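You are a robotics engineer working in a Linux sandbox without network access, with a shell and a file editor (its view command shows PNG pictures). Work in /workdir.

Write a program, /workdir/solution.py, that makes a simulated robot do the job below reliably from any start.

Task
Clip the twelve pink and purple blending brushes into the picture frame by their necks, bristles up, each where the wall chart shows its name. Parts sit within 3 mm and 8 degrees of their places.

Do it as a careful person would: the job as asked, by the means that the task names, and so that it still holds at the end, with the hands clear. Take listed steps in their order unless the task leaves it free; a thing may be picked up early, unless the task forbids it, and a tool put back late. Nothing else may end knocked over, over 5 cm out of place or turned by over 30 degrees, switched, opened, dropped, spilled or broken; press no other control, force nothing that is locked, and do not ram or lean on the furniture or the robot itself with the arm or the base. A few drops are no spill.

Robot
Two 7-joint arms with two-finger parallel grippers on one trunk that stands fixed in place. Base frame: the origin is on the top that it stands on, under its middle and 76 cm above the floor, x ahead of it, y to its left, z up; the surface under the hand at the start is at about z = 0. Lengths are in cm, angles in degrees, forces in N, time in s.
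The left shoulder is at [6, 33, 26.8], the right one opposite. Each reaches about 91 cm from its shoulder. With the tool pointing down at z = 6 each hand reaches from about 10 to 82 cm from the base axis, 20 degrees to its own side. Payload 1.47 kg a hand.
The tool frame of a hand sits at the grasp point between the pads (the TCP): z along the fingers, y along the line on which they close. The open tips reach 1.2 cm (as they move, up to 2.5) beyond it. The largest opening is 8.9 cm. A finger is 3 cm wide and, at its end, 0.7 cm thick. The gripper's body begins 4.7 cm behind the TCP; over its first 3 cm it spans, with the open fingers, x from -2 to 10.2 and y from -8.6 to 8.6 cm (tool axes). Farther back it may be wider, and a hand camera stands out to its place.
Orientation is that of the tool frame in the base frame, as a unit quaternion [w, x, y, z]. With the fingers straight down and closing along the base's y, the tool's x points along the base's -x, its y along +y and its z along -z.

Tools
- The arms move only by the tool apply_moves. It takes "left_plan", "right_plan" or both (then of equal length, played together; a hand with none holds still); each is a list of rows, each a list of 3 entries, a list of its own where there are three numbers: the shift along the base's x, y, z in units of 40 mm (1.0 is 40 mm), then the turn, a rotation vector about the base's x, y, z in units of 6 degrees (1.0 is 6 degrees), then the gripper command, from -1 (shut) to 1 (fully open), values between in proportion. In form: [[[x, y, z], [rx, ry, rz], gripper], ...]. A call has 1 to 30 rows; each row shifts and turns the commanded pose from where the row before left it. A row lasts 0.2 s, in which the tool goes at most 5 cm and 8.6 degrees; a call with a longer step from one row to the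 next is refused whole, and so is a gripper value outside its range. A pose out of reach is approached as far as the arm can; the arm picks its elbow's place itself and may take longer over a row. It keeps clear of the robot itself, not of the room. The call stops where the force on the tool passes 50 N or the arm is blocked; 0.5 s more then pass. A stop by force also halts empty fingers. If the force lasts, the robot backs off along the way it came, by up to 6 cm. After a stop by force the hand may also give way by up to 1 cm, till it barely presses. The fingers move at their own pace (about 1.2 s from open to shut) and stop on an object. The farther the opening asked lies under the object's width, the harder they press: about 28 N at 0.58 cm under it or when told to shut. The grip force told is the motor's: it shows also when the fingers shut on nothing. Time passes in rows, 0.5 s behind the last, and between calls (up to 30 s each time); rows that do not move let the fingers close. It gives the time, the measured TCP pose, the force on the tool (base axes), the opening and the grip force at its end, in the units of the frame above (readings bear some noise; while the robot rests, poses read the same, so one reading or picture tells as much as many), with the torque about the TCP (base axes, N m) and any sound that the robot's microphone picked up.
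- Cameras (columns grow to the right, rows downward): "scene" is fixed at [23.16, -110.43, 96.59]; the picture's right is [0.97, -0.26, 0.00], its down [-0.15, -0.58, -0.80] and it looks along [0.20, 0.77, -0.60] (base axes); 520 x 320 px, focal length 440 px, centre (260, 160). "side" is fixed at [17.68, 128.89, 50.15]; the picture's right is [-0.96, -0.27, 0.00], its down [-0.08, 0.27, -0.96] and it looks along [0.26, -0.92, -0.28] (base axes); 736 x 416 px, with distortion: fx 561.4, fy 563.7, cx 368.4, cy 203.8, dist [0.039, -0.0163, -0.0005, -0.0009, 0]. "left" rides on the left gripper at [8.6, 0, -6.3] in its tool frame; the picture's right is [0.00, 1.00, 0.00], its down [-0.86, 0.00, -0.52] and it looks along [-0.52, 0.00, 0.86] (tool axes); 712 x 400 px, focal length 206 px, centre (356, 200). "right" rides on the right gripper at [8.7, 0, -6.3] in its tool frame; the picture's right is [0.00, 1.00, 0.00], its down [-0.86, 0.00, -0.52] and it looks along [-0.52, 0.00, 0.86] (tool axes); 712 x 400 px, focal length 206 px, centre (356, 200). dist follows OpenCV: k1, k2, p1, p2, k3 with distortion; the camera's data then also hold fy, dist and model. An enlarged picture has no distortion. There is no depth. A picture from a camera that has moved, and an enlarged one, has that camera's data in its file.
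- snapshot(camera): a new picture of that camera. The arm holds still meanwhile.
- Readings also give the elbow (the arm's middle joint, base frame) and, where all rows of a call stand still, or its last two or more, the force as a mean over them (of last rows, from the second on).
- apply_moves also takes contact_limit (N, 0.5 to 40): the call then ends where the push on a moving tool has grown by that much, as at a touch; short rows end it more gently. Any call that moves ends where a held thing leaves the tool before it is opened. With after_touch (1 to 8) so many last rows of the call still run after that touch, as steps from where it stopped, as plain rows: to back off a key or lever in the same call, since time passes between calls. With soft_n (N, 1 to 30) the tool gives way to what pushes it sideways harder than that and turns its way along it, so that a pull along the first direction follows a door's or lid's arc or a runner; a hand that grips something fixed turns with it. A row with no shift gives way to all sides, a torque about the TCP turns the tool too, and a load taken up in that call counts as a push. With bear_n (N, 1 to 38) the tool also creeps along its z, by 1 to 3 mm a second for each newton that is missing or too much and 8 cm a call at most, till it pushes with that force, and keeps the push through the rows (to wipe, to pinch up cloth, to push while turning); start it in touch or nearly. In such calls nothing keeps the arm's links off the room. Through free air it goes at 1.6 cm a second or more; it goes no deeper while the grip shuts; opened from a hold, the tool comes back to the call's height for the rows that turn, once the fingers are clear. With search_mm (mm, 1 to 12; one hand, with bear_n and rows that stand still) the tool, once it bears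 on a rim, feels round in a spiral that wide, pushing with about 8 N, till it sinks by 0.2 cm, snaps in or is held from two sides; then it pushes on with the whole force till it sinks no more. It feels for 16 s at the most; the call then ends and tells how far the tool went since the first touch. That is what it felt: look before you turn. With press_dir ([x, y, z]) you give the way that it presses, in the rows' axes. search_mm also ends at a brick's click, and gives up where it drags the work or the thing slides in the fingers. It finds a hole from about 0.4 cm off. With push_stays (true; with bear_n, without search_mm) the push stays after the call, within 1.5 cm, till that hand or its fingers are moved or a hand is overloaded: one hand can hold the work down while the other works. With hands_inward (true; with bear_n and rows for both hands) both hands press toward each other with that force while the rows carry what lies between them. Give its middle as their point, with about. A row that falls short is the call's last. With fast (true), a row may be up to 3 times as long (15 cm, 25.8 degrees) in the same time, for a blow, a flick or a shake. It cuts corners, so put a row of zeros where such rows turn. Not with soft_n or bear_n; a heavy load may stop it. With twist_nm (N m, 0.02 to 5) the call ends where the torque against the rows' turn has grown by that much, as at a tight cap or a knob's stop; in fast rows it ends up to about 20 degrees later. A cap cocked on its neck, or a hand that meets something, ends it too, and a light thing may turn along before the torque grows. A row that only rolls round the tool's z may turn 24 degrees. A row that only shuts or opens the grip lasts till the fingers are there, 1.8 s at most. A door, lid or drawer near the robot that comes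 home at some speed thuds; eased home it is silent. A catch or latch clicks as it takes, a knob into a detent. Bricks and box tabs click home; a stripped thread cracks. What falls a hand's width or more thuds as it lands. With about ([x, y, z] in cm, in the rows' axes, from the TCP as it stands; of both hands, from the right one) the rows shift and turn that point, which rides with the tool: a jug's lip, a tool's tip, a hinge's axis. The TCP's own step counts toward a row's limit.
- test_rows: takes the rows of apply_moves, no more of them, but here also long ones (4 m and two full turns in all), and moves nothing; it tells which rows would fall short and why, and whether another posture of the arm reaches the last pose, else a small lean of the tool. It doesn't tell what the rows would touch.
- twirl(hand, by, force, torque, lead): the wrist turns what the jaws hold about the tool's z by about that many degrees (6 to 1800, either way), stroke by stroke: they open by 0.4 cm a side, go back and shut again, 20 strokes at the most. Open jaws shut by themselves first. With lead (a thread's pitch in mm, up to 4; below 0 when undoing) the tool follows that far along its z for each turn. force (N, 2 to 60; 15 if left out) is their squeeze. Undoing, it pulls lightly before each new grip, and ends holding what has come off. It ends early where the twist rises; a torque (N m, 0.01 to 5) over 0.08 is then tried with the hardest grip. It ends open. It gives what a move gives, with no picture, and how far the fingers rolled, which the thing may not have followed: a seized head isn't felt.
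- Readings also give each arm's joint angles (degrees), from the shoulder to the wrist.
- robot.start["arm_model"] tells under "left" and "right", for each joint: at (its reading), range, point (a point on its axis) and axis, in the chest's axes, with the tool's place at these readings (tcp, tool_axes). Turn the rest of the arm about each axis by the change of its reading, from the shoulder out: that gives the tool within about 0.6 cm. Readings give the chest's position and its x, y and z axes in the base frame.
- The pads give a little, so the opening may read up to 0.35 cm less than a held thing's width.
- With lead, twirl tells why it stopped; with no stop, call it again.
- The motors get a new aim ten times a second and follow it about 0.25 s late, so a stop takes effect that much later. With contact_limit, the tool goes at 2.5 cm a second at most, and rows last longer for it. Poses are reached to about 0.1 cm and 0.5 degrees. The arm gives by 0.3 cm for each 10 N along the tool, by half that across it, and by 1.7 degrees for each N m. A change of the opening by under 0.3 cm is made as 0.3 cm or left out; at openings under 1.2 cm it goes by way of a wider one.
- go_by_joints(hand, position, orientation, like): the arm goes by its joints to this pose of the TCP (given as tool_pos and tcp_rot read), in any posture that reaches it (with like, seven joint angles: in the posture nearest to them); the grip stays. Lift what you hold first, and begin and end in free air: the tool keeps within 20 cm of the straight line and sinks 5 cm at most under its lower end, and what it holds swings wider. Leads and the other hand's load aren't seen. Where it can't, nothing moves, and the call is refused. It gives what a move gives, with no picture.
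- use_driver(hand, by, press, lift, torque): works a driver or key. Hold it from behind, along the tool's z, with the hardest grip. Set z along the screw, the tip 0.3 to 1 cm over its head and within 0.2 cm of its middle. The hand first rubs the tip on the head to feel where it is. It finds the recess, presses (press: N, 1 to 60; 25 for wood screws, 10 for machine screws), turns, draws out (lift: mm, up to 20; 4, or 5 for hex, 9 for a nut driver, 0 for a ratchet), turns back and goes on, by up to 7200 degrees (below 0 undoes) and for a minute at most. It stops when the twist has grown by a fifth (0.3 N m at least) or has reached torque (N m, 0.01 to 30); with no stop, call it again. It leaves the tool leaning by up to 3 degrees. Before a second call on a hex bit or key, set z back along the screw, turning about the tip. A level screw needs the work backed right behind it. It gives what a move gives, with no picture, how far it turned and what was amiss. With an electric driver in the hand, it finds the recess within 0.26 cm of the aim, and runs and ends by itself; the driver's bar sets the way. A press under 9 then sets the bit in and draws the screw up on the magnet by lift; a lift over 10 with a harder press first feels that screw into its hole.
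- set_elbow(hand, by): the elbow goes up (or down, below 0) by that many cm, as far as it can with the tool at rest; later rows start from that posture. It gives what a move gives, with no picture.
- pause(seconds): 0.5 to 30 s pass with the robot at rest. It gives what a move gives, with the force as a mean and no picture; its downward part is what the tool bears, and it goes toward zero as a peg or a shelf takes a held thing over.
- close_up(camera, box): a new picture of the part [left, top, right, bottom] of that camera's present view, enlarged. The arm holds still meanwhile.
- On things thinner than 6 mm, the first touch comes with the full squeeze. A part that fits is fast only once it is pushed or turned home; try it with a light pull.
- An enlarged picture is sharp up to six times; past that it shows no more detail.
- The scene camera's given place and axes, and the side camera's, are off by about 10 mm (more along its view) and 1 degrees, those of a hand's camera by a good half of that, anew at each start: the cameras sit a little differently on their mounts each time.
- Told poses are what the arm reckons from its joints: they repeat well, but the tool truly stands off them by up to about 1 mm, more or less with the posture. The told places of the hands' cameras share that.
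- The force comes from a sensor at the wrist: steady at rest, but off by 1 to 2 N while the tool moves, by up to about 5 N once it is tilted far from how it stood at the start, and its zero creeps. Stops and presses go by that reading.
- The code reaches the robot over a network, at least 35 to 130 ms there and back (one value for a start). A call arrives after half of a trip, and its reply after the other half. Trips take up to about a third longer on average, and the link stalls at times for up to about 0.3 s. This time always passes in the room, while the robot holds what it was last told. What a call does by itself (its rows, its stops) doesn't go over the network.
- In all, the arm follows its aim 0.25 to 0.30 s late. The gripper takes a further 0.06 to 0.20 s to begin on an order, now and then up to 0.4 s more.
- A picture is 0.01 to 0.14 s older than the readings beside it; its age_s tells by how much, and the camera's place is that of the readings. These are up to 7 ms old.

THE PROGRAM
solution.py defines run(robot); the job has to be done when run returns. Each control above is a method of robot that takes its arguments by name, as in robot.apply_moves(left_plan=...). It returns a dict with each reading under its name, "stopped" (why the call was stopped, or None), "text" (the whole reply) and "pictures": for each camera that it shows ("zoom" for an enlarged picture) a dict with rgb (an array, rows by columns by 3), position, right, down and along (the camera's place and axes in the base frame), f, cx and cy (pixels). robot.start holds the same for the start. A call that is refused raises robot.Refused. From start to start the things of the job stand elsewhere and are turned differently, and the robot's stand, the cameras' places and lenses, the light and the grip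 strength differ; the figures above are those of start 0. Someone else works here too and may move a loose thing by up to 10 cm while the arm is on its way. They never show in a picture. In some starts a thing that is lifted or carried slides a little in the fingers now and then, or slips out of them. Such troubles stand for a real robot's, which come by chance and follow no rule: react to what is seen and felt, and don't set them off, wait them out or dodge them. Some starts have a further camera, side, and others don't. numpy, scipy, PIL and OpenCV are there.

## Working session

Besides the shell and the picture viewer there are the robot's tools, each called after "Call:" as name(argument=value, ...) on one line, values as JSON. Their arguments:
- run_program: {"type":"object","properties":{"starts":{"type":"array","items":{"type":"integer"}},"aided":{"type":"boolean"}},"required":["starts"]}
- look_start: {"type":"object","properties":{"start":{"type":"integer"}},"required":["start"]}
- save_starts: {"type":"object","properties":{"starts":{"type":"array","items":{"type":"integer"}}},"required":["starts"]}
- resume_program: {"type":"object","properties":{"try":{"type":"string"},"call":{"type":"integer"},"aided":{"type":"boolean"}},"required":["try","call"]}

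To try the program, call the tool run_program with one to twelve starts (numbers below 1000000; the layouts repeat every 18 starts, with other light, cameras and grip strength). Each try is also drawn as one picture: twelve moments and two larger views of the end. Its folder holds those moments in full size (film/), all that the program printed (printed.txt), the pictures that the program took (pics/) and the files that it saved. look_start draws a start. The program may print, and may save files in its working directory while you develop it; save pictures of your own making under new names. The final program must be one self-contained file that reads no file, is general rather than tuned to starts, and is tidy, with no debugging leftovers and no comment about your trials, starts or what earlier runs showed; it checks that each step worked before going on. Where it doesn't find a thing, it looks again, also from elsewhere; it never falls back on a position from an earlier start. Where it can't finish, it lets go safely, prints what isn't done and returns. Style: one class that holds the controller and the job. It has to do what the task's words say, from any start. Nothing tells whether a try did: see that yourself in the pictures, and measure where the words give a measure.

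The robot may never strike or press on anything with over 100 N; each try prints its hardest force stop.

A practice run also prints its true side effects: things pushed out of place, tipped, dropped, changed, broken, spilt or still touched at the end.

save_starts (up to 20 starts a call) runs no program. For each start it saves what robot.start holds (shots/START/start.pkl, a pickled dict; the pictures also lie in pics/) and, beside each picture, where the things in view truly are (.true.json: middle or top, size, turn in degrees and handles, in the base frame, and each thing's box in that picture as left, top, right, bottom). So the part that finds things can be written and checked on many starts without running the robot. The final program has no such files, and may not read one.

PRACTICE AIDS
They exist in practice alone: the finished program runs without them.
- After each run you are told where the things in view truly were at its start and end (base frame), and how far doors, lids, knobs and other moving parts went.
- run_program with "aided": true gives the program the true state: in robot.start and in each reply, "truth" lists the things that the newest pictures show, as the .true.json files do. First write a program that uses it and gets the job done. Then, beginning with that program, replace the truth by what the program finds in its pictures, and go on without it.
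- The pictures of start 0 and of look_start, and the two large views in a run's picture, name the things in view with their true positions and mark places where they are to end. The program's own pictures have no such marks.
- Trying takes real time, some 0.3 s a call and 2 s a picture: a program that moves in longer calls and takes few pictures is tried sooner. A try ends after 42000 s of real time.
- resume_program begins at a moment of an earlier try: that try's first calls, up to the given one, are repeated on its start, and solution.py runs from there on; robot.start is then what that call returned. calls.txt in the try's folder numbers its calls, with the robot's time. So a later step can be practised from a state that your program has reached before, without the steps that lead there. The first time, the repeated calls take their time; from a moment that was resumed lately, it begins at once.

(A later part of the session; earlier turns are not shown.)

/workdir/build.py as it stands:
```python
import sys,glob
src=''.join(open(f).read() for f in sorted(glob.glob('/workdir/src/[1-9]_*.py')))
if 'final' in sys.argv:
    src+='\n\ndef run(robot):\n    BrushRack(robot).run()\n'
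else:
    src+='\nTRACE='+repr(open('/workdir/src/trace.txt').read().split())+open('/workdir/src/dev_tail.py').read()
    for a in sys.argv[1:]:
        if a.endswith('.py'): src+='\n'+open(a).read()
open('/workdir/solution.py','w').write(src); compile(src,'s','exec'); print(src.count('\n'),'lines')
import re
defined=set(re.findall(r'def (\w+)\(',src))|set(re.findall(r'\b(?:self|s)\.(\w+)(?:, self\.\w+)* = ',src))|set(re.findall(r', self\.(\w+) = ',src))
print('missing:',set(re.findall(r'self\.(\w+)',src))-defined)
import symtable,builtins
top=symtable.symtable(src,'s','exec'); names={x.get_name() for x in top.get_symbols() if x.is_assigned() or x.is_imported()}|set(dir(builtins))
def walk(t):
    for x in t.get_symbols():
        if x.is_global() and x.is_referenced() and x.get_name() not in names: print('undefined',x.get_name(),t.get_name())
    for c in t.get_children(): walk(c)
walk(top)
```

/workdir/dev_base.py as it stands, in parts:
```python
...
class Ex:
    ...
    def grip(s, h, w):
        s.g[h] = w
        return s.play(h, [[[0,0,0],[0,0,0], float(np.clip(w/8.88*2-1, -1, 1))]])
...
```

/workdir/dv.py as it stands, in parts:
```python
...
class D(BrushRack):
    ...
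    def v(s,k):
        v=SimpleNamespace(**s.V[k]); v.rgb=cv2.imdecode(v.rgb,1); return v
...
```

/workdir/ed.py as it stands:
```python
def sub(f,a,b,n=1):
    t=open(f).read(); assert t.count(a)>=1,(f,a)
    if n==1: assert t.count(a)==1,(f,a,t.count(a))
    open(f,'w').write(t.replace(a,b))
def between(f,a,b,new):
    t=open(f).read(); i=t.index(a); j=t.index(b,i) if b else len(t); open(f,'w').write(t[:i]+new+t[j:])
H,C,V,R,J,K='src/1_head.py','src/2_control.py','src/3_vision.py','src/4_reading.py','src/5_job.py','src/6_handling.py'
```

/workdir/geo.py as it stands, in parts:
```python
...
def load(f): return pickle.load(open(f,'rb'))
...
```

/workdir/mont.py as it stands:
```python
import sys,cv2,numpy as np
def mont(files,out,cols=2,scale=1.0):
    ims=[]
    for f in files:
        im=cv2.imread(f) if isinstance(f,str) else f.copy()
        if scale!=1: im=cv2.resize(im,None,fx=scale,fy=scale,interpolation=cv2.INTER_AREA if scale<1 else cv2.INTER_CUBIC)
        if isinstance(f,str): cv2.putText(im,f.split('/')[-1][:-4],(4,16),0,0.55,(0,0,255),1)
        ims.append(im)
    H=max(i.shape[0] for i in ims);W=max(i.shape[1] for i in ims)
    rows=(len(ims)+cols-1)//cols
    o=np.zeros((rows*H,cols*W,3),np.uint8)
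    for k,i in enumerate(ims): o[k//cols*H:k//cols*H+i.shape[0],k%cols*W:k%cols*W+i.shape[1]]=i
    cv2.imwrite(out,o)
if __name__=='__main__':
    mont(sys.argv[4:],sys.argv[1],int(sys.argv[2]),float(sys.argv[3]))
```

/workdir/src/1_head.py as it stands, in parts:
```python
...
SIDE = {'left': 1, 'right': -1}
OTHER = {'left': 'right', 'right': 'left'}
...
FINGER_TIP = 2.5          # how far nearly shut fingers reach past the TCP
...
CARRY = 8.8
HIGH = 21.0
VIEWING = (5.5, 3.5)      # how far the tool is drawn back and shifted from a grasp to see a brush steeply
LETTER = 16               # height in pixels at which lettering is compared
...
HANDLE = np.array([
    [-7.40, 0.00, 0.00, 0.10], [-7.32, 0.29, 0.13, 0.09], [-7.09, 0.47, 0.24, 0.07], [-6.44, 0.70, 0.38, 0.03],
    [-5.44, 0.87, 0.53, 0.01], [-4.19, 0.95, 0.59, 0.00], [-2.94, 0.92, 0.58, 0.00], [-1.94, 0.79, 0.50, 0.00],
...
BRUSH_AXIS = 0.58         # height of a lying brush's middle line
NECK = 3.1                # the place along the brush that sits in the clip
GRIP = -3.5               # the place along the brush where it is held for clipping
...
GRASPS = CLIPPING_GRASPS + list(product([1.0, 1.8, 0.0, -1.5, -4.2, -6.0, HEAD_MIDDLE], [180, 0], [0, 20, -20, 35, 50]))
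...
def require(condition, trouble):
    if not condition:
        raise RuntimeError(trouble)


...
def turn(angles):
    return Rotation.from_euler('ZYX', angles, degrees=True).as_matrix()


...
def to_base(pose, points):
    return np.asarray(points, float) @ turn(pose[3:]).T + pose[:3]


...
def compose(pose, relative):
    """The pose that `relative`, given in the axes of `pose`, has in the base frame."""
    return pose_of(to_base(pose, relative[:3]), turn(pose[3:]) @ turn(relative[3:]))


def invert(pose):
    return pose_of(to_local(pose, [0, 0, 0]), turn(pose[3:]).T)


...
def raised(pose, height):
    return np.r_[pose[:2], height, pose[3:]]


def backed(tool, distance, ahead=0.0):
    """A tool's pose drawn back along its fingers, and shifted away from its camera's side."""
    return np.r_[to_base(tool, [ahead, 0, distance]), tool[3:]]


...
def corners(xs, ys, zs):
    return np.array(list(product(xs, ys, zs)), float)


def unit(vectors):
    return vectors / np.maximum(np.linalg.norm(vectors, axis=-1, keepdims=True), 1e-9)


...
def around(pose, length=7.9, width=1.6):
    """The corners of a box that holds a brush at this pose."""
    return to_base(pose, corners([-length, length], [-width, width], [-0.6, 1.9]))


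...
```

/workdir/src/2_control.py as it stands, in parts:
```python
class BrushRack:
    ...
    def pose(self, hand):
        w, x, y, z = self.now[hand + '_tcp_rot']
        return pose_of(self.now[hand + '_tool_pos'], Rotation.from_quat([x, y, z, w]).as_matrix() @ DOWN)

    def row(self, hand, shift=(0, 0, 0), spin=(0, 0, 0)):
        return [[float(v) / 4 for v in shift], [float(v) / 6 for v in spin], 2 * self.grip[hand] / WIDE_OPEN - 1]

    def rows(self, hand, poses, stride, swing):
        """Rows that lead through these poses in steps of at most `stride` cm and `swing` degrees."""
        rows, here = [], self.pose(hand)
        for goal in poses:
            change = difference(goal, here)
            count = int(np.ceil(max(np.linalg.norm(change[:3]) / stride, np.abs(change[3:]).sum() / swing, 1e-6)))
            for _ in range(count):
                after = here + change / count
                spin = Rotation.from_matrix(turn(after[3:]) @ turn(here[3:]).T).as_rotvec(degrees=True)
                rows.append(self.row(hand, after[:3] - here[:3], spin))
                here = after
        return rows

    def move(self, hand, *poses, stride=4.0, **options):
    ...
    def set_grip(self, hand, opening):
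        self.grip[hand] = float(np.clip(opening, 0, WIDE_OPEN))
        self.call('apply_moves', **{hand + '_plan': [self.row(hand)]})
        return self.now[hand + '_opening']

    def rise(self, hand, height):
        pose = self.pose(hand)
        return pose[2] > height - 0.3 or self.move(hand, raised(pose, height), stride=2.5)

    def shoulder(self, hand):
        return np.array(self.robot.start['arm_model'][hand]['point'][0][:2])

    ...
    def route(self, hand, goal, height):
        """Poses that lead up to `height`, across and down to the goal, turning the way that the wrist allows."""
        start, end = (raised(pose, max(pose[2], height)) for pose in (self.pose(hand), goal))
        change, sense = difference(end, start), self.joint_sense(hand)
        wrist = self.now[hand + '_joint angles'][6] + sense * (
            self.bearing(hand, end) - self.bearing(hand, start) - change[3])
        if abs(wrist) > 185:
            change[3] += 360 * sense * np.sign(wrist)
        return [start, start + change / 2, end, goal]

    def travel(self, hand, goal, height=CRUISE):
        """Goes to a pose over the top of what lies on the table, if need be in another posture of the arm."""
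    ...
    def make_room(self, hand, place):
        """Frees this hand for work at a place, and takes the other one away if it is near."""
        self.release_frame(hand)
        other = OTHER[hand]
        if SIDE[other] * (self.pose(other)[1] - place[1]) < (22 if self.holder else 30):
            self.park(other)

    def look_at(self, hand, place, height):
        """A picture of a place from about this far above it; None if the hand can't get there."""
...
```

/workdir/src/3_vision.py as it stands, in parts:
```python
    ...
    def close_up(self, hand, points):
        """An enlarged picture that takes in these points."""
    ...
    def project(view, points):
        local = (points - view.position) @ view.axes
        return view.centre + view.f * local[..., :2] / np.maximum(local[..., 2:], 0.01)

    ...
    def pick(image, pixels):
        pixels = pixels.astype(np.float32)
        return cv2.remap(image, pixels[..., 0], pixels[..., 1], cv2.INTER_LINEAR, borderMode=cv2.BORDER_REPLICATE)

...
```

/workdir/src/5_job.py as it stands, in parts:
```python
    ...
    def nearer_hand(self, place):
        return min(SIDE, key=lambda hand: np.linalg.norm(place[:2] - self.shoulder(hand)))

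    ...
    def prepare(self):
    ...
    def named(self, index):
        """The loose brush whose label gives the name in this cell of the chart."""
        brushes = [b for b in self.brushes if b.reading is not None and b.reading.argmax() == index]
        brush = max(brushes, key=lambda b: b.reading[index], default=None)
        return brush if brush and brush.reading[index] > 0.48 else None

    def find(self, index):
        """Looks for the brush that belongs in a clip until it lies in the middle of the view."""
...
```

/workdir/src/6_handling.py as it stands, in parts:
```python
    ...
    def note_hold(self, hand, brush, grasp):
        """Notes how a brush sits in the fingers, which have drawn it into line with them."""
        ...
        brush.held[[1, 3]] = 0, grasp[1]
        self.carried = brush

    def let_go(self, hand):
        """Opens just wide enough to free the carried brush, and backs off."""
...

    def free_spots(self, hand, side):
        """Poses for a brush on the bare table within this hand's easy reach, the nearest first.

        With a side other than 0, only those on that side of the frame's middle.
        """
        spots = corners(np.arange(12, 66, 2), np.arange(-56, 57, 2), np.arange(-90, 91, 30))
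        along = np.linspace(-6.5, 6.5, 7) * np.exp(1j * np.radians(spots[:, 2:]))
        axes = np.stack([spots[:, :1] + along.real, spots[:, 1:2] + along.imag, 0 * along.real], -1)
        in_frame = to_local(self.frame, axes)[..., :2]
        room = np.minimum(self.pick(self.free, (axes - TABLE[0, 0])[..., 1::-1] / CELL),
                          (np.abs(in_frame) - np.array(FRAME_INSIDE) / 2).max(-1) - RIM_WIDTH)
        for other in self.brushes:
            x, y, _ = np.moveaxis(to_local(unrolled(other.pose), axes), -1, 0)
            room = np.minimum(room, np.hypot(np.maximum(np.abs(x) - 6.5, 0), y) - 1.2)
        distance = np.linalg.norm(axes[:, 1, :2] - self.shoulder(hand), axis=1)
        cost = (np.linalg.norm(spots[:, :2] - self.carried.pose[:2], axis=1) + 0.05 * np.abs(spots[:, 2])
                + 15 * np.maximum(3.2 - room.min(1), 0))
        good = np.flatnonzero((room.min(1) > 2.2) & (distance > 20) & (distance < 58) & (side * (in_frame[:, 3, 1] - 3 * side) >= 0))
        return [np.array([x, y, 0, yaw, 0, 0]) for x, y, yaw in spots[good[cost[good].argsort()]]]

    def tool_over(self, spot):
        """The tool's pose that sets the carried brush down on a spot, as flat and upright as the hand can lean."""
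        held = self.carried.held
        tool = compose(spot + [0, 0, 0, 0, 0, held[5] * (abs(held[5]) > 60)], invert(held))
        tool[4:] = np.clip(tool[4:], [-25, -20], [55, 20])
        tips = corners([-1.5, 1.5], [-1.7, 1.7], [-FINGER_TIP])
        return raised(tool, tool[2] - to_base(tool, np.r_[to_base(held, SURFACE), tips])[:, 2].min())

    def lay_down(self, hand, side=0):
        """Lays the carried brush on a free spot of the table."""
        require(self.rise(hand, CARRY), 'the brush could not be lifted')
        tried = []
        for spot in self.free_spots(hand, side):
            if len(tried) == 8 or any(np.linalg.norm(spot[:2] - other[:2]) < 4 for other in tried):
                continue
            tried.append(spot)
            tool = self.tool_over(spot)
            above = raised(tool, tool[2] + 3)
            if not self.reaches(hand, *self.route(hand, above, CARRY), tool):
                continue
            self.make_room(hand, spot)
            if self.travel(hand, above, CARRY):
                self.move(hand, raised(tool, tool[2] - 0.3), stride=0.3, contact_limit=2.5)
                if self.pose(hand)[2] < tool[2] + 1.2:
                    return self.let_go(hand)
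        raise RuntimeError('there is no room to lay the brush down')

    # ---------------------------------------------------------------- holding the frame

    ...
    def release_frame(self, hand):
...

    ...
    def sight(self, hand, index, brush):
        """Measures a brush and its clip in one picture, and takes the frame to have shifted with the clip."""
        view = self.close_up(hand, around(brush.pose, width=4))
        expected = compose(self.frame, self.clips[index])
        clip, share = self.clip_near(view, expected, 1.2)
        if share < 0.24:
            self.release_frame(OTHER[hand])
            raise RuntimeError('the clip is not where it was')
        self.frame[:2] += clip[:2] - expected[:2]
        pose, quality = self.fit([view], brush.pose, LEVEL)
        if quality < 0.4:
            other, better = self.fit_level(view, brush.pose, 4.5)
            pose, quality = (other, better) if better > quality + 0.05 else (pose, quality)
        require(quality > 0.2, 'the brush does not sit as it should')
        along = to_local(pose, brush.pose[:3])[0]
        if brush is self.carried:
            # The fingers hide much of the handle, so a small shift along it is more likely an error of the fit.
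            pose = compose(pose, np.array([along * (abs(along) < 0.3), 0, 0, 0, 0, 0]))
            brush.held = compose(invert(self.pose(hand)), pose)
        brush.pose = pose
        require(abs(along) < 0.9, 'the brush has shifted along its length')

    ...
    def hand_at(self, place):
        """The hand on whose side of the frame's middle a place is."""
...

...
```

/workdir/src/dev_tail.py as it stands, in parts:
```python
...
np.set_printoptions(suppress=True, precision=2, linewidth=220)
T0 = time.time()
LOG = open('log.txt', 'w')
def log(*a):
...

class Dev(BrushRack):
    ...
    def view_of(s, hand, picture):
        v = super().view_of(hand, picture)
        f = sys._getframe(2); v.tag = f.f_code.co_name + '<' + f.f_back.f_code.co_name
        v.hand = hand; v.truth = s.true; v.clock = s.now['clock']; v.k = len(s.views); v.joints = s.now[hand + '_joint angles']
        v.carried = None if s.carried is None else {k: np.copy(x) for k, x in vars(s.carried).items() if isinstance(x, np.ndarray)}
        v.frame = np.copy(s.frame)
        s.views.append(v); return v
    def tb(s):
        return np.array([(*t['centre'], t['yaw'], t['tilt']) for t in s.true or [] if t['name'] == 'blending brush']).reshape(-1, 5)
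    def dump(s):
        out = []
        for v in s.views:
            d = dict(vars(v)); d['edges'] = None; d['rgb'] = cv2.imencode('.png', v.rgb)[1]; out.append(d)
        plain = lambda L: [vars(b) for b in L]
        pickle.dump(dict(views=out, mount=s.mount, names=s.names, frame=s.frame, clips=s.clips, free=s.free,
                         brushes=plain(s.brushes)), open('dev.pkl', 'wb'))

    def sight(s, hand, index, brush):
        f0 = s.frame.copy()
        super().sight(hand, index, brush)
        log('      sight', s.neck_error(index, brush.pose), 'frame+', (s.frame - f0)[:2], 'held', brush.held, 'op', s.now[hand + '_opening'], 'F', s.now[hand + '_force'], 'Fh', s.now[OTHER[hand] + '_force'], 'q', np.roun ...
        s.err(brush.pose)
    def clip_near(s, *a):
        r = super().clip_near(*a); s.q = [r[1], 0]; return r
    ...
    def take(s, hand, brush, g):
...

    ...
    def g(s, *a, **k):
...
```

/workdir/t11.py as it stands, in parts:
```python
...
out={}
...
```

View /workdir/tmp/m.png

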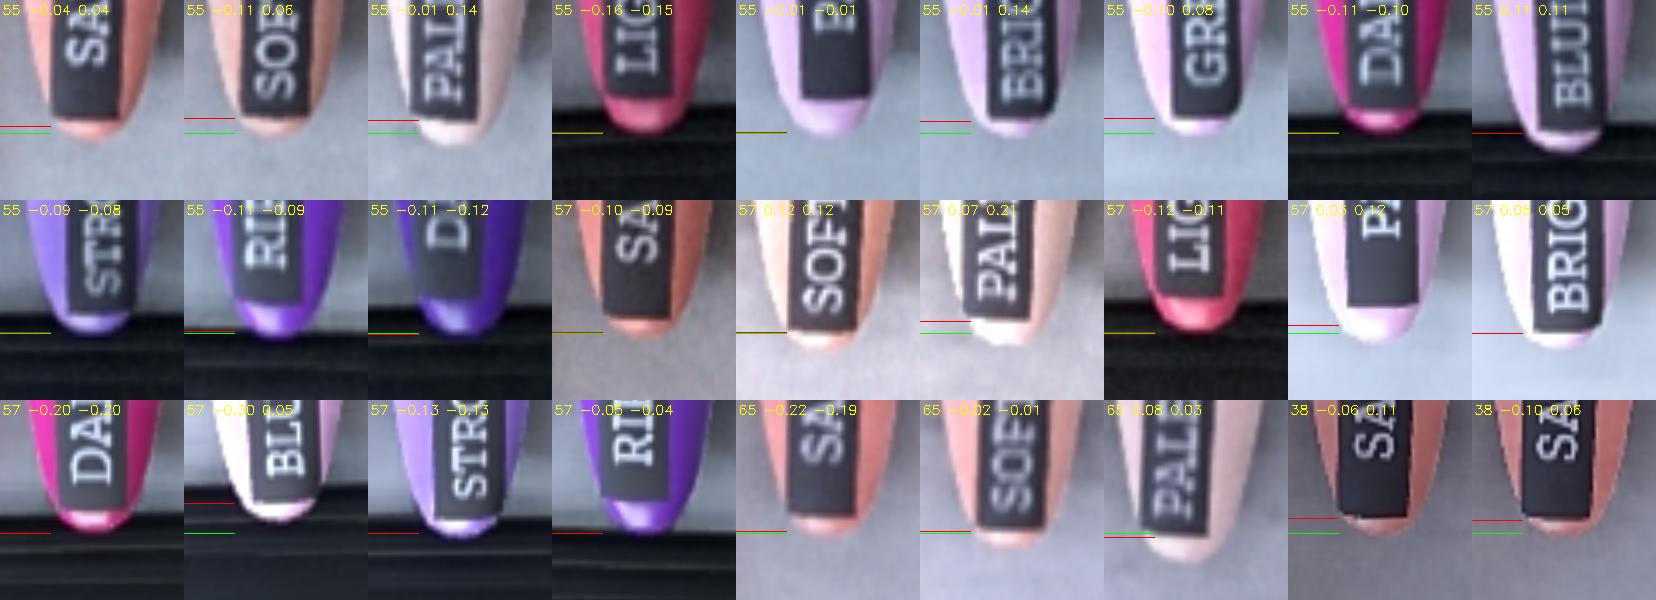

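```bash
cd /workdir; python - <<'E'
from ed import *
between(V,"                slope = np.gradient(self.pick(image","                points, normals = np.array([points",'''                shades = self.pick(image, self.project(view, line))
                slope = np.gradient(shades, axis=1) * 10 / reach
                strength = np.linalg.norm(slope, axis=-1)
                crest = (strength > np.roll(strength, 1, 1)) & (strength >= np.roll(strength, -1, 1))
                inner = shades[:, np.maximum(np.arange(len(steps)) - round(0.7 / reach), 0)]
                on_label = (np.ptp(inner, axis=-1) < 0.5) & (inner.mean(-1) < shades.mean(-1).max(1)[:, None] - 0.25)
                unlikely = (on_label | (slope @ [0.5, -1, 0.5] > 0.2 * strength)) & (points[:, :1] < 3.7)
                merit = crest * strength / (strength + 1) * np.exp(-1.5 * steps ** 2) * (np.abs(steps) < 1)
                merit *= np.where(unlikely, 0.1, 1)
''')
E
python t11.py
```

```text
55 sight R 8 [-0.08 -0.08 -0.07  0.62] [0.04 0.04 0.04] spread 0.01
55 sight L 4 [-0.12 -0.11 -0.11  0.6 ] [0.03 0.03 0.03] spread 0.01
55 take R 10 [-0.02 -0.01 -0.02  0.66] [0.07 0.07 0.07] spread 0.02
55 take L 6 [-0.07 -0.07 -0.07  0.64] [0.07 0.06 0.05] spread 0.02
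58 sight R 7 [-0.06 -0.04 -0.04  0.66] [0.05 0.08 0.08] spread 0.03
58 sight L 5 [-0.03 -0.03 -0.03  0.64] [0.02 0.03 0.03] spread 0.01
58 take R 12 [-0.03 -0.03 -0.03  0.66] [0.06 0.07 0.06] spread 0.01
58 take L 6 [0.   0.   0.   0.73] [0.05 0.05 0.05] spread 0.01
57 sight R 6 [-0.12 -0.12 -0.12  0.66] [0.05 0.05 0.05] spread 0.01
57 sight L 4 [-0.08 -0.03  0.01  0.55] [0.03 0.1  0.16] spread 0.1
57 take R 16 [-0.04 -0.03 -0.03  0.68] [0.04 0.04 0.05] spread 0.01
57 take L 4 [-0.1  -0.08 -0.1   0.73] [0.07 0.07 0.07] spread 0.02
65 sight L 3 [-0.21 -0.21 -0.19  0.56] [0.02 0.03 0.03] spread 0.02
65 take L 4 [-0.17 -0.07 -0.17  0.66] [0.11 0.1  0.12] spread 0.11
38 sight L 2 [-0.08 -0.08 -0.07  0.49] [0.02 0.02 0.02] spread 0.01
38 take R 2 [-0.11 -0.11 -0.11  0.56] [0.07 0.08 0.08] spread 0.01
38 take L 3 [-0.02 -0.02 -0.01  0.48] [0.02 0.02 0.02] spread 0.01
```

```bash
cd /workdir; python - <<'E'
from ed import *
sub(H,"[-7.40, 0.00, 0.00, 0.10], [-7.32, 0.29, 0.13, 0.09], [-7.09, 0.47, 0.24, 0.07], [-6.44, 0.70, 0.38, 0.03],","[-7.46, 0.00, 0.00, 0.10], [-7.38, 0.29, 0.13, 0.09], [-7.14, 0.47, 0.24, 0.07], [-6.48, 0.70, 0.38, 0.03],")
sub(K,"along * (abs(along) < 0.3)","along * (abs(along) < 0.5)")
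sub(H,"NECK = 3.1 ","NECK = 3.13")
E
awk '/FILL 2 /,/FILL 6 /' runs/019_start65/log.txt | cut -c1-150; tail -22 runs/019_start65/log.txt | head -3 | cut -c1-200; grep -n -B3 -A12 "23[0-9].. s" runs/019_start65/calls.txt | head -40 | tr '\n' ';'; python - <<'E'
from dv import *
s=D('019_start65'); v=s.v(61); print(v.tag,v.tool,v.joints)
import pickle; st=pickle.load(open('shots/11/start.pkl','rb')); s.robot.start=st
print(s.shoulder('left'),s.shoulder('right'), st['arm_model']['left']['range'])
s.carried=SimpleNamespace(pose=np.array([17.8,30.8,6,-89,0,0]))
sp=s.free_spots('left',1); print(len(sp)); tried=[]
for p in sp:
    if len(tried)<14 and not any(np.linalg.norm(p[:2]-o[:2])<4 for o in tried): tried.append(p)
print(np.array(tried)[:,[0,1,3]].tolist())
E
```

```text
201s [958] v58 FILL 2 True frame [39.91 -1.01  0.9   0.    0.    0.  ]
   238s v61 take left [ 17.78  30.81   0.58 270.42  -0.     0.  ] (5.62, 0, 20) op 2.28 q 0.79
         true take [ 17.8  30.8   1.2 -89.    0. ] seen-true [-0.02  0.01 -0.   -0.58]
 239s v61 lay_down FAILED there is no room to lay the brush down
  239s v61 TROUBLE there is no room to lay the brush down
 239s v61 lay_down FAILED there is no room to lay the brush down
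 239s v61 lay_down FAILED there is no room to lay the brush down
239s [1181] v61 FILL 6 False frame [40.06 -1.17  0.9  -0.12  0.    0.  ]
 239s v61 lay_down FAILED there is no room to lay the brush down
239s [1318] v61 FILL 9 False frame [40.06 -1.17  0.9  -0.12  0.    0.  ]
 239s v61 lay_down FAILED there is no room to lay the brush down
226-226 226.7 s test_rows;227-227 226.8 s test_rows;228-228 226.9 s test_rows;229:229 232.9 s apply_moves;230:230 233.0 s close_up;231:231 234.1 s apply_moves;232:232 236.5 s apply_moves;233:233 237.7 s apply_moves;234:234 238.9 s apply_moves;235:235 239.0 s test_rows;236:236 239.1 s test_rows;237:237 239.2 s test_rows;238:238 239.3 s test_rows;239:239 239.3 s test_rows;240:240 239.4 s test_rows;241:241 239.5 s test_rows;242:242 239.6 s test_rows;243:243 239.7 s test_rows;244:244 239.8 s test_rows;245:245 239.9 s test_rows;246:246 239.9 s test_rows;247-247 240.0 s test_rows;248-248 240.1 s test_rows;249-249 240.2 s test_rows;250-250 240.3 s test_rows;251-251 240.4 s test_rows;252-252 240.5 s test_rows;253-253 240.6 s test_rows;254-254 240.6 s test_rows;255-255 240.7 s test_rows;256-256 240.8 s test_rows;257-257 240.9 s test_rows;258-258 240.9 s test_rows;take<take [ 17.85  20.37   7.01 -89.54  20.28  -0.16] [58.5, -29.9, -0.1, 171.8, -12.4, 56.2, 157.4]
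[ 6. 33.] [  6. -33.] [[-175.0, 175.0], [-116.0, 118.0], [-175.0, 175.0], [-3.0, 181.0], [-175.0, 175.0], [-95.0, 178.0], [-175.0, 175.0]]
39
[[12.0, 48.0, -90.0], [12.0, 52.0, -90.0], [30.0, 38.0, 0.0], [42.0, 38.0, -30.0], [46.0, 38.0, -30.0], [34.0, 38.0, 0.0], [50.0, 36.0, -30.0], [40.0, 44.0, 60.0], [38.0, 38.0, 0.0], [42.0, 48.0, 60.0], [54.0, 30.0, -60.0]]
```

```bash
cd /workdir; grep -E "FILL|TROUBLE|SLIP|DROP|dropped|lay_down" runs/019_start59/log.txt | sed 's/stopped in row/row/; s/the held thing left the tool; the commanded pose is now the measured one//' | cut -c1-170; ls runs/019_start59/pics | wc -l; ls runs/019_start59/pics | sed -n '1,8p' | tr '\n' ' '; grep -c . runs/019_start59/log.txt; for s in 54 55 56 57 58 59 65 20; do echo $s slips $(grep -c SLIP runs/019_start$s/log.txt) takes $(grep -c " take [lr]" runs/019_start$s/log.txt) tips $(grep " tip " runs/019_start$s/log.txt | awk '{printf "%s ", $2}'); done
```

```text
132s [537] v43 FILL 0 True frame [45.3  -5.94  0.9   0.16  0.    0.  ]
164s [714] v49 FILL 1 True frame [45.28 -5.96  0.9   0.16  0.    0.  ]
196s [917] v55 FILL 2 True frame [45.3  -5.96  0.9   0.16  0.    0.  ]
241s [1146] v58 lay_down(left, 1.00) -> None
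273s [1347] v65 FILL 6 True frame [45.51 -5.72  0.9   0.28  0.    0.  ]
315s [1449] v68 lay_down(right, -0.00) -> None
345s [1541] v74 FILL 3 True frame [45.73 -5.71  0.9   0.4   0.    0.  ]
377s [2539] v81 FILL 4 True frame [45.73 -5.75  0.9   0.4   0.    0.  ]
412s [2719] v87 FILL 5 True frame [45.69 -5.79  0.9   0.4   0.    0.  ]
   SLIP 522.0 row 14 (right hand):  [ 40.9    8.75   4.2  -90.17 -12.26   0.1 ] [  17.74  -46.36    8.68 -144.83    0.14   -0.44]
 522s v91 lay_down FAILED the brush slipped out of the fingers
  522s v91 TROUBLE the brush slipped out of the fingers
   DROP AT [ 13.14 -49.58   6.64  35.17  -0.04   0.38]
         true dropped [ 19.7 -40.7   0.6 169.  173. ] seen-true [  -6.56   -8.89    6.66 -133.83]
  616s v119 TROUBLE the brush was not found
616s [3554] v119 FILL 7 False frame [45.46 -6.03  0.9   0.24  0.    0.  ]
   SLIP 654.4 row 8 (right hand):  [ 40.92   8.62   4.21 -90.11 -12.59   0.26] [  33.41  -13.      8.8  -179.77    0.23    0.34]
  654s v123 TROUBLE the brush slipped out of the fingers
   DROP AT [ 36.88 -13.     6.72   0.23  -0.11  -0.23]
         true dropped [ 34.4 -21.3   2.7  -5.    7. ] seen-true [2.48 8.3  4.64 5.23]
  765s v151 TROUBLE the brush was not found
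765s [3789] v151 FILL 8 False frame [45.53 -6.16  0.9   0.24  0.    0.  ]
318
000_left.json 000_left.png 000_right.json 000_right.png 000_scene.json 000_scene.png 000_side.json 000_side.png 113
54 slips 0 takes 8 tips 0.09 -3.29 -0.69 0.0 0.61
55 slips 0 takes 15 tips 0.01 0.18 -1.12 -0.26 -0.08 -0.08 0.86 -0.34 0.18 0.27 0.18 -0.12
56 slips 0 takes 12 tips 0.78 0.39 0.53 -0.26 -0.26 0.18 -0.14 -0.09
57 slips 0 takes 20 tips -0.38 0.0 -0.25 -0.43 -0.34 0.02 -0.34 0.44 -0.69 0.09 -0.25 -0.08 -0.6 -0.17 -0.6 -0.26
58 slips 2 takes 18 tips -0.78 -0.16 -0.43 -1.21 0.01 -0.34 0.57 -0.08 0.27 0.09 0.01 0.09
59 slips 2 takes 11 tips 0.01 -0.38 0.35 -0.77 0.18 -0.17 -0.03
65 slips 0 takes 4 tips 0.26 0.19 -0.17
20 slips 0 takes 9 tips -0.68 0.66 0.44 -0.25 0.18 0.27 -0.09
```

```bash
cd /workdir; python - <<'E'
from ed import *
sub(C,"            count = int(np.ceil(max(np.linalg.norm(change[:3]) / stride, np.abs(change[3:]).sum() / swing, 1e-6)))",
"            count = int(np.ceil(max(np.linalg.norm(change[:3]) / stride, np.abs(change[3:]).sum() / swing) - 0.01))")
sub(C,"                here = after\n        return rows\n","                here = after\n        return rows or [self.row(hand)]\n")
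sub(C,"        return [start, start + change / 2, end, goal]\n",'''        across = np.array([start, start + change / 2, end])
        if abs(change[3]) > 60:       # a wide turn needs room between the hand and its shoulder
            out = across[:, :2] - self.shoulder(hand)
            across[:, :2] += unit(out) * np.maximum(27 - np.linalg.norm(out, axis=1, keepdims=True), 0)
        return [start, *across, end, goal]
''')
between(K,"        distance = np.linalg.norm(axes[:, 1, :2]","    def tool_over",'''        grasps = spots[:, :1] + 1j * spots[:, 1:2] + np.exp(1j * np.radians(spots[:, 2:])) * [GRIP, self.carried.grasp[0]]
        reach = np.abs(grasps - complex(*self.shoulder(hand)))
        cost = (np.linalg.norm(spots[:, :2] - self.carried.pose[:2], axis=1) + 0.05 * np.abs(spots[:, 2])
                + 15 * np.maximum(3.2 - room.min(1), 0))
        good = (room.min(1) > 2.2) & ((reach > 21) & (reach < 60)).all(1) & (side * (in_frame[:, 3, 1] - 3 * side) >= 0)
        chosen = []
        for x, y, yaw in spots[good][cost[good].argsort()]:
            if all(np.hypot(x - other[0], y - other[1]) > 4 for other in chosen):
                chosen.append(np.array([x, y, 0, yaw, 0, 0]))
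        return chosen[:8]

''')
between(K,"        tried = []\n        for spot in self.free_spots","    # ---------------------------------------------------------------- holding the frame",'''        for direct, spot in product((True, False), self.free_spots(hand, side)):
            tool = self.tool_over(spot)
            above = raised(tool, tool[2] + 3)
            if direct and not self.reaches(hand, *self.route(hand, above, CARRY), tool):
                continue
            self.make_room(hand, spot)
            if self.travel(hand, above, CARRY):
                self.move(hand, raised(tool, tool[2] - 0.3), stride=0.3, contact_limit=2.5)
                if self.pose(hand)[2] < tool[2] + 1.2:
                    return self.let_go(hand)
        raise RuntimeError('there is no room to lay the brush down')

    def turn_over(self, giver):
        """Turns the carried brush over by passing it to the other hand, with the two hands facing each other."""
        taker, brush = OTHER[giver], self.carried
        along, yaw, _ = brush.grasp
        grasp = (along + 4.7 if along <= -3 else min(GRIP, along - 4.5), yaw, 0)
        upright = {hand: np.array([MEETING[0], 16 * SIDE[hand], MEETING[1], 180, 0, 0]) for hand in SIDE}
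        level = {hand: upright[hand] + [0, -6 * SIDE[hand], 0, 0, 0, 90 * SIDE[hand]] for hand in SIDE}
        require(self.rise(giver, CARRY), 'the brush could not be lifted')
        self.release_frame(taker)
        self.grip[taker] = 4.5
        for hand in (taker, giver):
            self.make_room(hand, upright[hand] + [0, 14 * SIDE[hand], 0, 0, 0, 0])
            require(self.travel(hand, upright[hand]), 'the hands did not get to each other')
        try:
            require(self.move(giver, level[giver], backed(level[giver], -8)), 'the brush could not be held out')
            tool = backed(np.r_[to_base(brush.pose, [grasp[0], 0, 0]), level[taker][3:]], FINGER_TIP - 0.8)
            require(self.move(taker, backed(tool, 8), backed(tool, 3)) and self.move(taker, tool, contact_limit=4)
                    and self.set_grip(taker, 0) > 0.3, 'the other hand did not get the brush')
            self.note_hold(taker, brush, grasp)
        finally:
            holder = brush.hand
            self.set_grip(OTHER[holder], 4.5)
            for hand in (OTHER[holder], holder):
                self.move(hand, backed(self.pose(hand), 6), upright[hand])

''')
sub(H,"VIEWING = ","MEETING = (42.0, 20.0)    # how far ahead and how high the hands meet to pass a brush\nVIEWING = ")
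D='src/dev_tail.py'
sub(D,"        s.views.append(v); return v\n",'''        s.views.append(v)
        if len(s.views) > 12: s.views[-12].edges = None
        if s.free is not None:
            for o in s.views[:-12]:
                if o.rgb.ndim == 3: o.rgb = cv2.imencode('.png', o.rgb)[1]
        return v
    def reaches(s, hand, *poses):
        t = s.robot.test_rows(**{hand + '_plan': s.rows(hand, poses, 25, 45)})['text']
        if 'fall short' in t and sys._getframe(1).f_code.co_name != 'choose_grasp': log('   SHORT', sys._getframe(1).f_code.co_name, hand, s.pose(hand).round(), poses[-1].round(), t[:200].replace('\\n', ' '))
        return 'fall short' not in t
    def move(s, hand, *poses, **o):
        r = super().move(hand, *poses, **o)
        if not r and not s.now['stopped']: log('   MISS', sys._getframe(1).f_code.co_name, hand, poses[-1].round(1), s.pose(hand).round(1), np.round(s.now[hand + '_joint angles']), s.now['text'][:150].replace('\\n', ' '))
        return r
''')
sub(D,"d['rgb'] = cv2.imencode('.png', v.rgb)[1]","d['rgb'] = cv2.imencode('.png', v.rgb)[1] if v.rgb.ndim == 3 else v.rgb")
sub(D,"T0 = time.time()","T0 = time.time(); cv2.setNumThreads(1)")
E
cat > tmp/drop.py <<'E'
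def _true_near(s, p):
    t = s.tb(); return t[np.linalg.norm(t[:, :2] - p[:2], axis=1).argmin()]
def _views(s, p, tag):
    hand = s.nearer_hand(p); ks = []
    for a in (0, 120, 240):
        v = s.look_at(hand, p[:2] + turn([a, 0, 0])[:2, 0] * 8, 25)
        if v:
            v.tag = tag + 'wide'; z = s.close_up(hand, corners(p[0] + np.array([-14, 14]), p[1] + np.array([-14, 14]), [1])); z.tag = tag + 'zoom'; z.place = p.copy(); ks.append(z.k)
    return ks
def _run(s):
    rng = np.random.default_rng(int(s.now['left_tool_pos'][0] * 100 + s.robot.start['pictures']['scene']['position'][0] * 1000))
    s.prepare()
    first = int(rng.choice([6, 10]))
    try:
        b = s.find(first); hand = s.hand_at(b.pose)
        s.take(hand, b, [g for g in GRASPS if g[2] == 0 and g[0] == 1.0])
        for rep in range(2):
            s.turn_over(b.hand); log('turned', s.now['clock'], b.hand, b.held, s.now[b.hand + '_opening'])
            s.close_up(b.hand, around(b.pose)).tag = 'held'
            s.lay_down(b.hand); ks = _views(s, b.pose, 'turned'); t = _true_near(s, b.pose); log('laid', b.pose, t, ks)
            if rep == 0:
                b.pose = np.r_[t[:2], 1.05, t[3], -7, 180]
                s.take(b.hand, b, [g for g in GRASPS if g[2] == 0 and g[0] == 1.0])
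    except (RuntimeError, s.robot.Refused) as e:
        log('FAILED', e, traceback.format_exc()[-400:])
        if s.carried: s.lay_down(s.carried.hand)
    s.dump()
    order = [0, 10, 2, 11, 3, 1, 9, 7][:7]
    for i in order:
        try:
            b = s.named(i)
            if b is None or i == first: continue
            hand = s.hand_at(b.pose); s.make_room(hand, b.pose)
            s.take(hand, b, GRASPS); s.rise(hand, CARRY)
            kind = rng.integers(4); side = SIDE[hand]
            loose = [o.pose for o in s.brushes if s.hand_at(o.pose) == hand and o.pose[0] > 25]
            if kind == 0 and loose: aim = loose[rng.integers(len(loose))][:2] + rng.normal(0, 1.5, 2)
            elif kind == 1: aim = s.frame[:2] + [rng.uniform(-10, 8), side * rng.uniform(-4, 10)]
            else: aim = s.frame[:2] + [rng.uniform(-12, 6), side * rng.uniform(12, 20)]
            tool = compose(np.r_[aim, 0, rng.uniform(-30, 30), 0, 0], invert(b.held)); tool[2] = CARRY
            s.make_room(hand, aim); s.travel(hand, tool + [0, 5 * side, 0, 0, 0, 0], CARRY)
            s.carried = None; s.grip[hand] = s.now[hand + '_opening'] + 1.2
            s.move(hand, tool - [0, 5 * side, 0, 0, 0, 0], stride=2.5)
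            ks = _views(s, aim, 'drop'); log('DROP', i, kind, aim, ks, b.colour)
            s.views[ks[0]].index = i; s.views[ks[0]].colour = b.colour; s.views[ks[0]].others = [o.pose for o in s.brushes]
        except (RuntimeError, s.robot.Refused) as e:
            log('FAILED', e)
            if s.carried: s.let_go(s.carried.hand)
        s.dump()
Dev.run = _run
E
echo -n "lay_down turn_over" > src/trace.txt; python build.py tmp/drop.py
```

```text
1435 lines
missing: set()
undefined __class__ g
```

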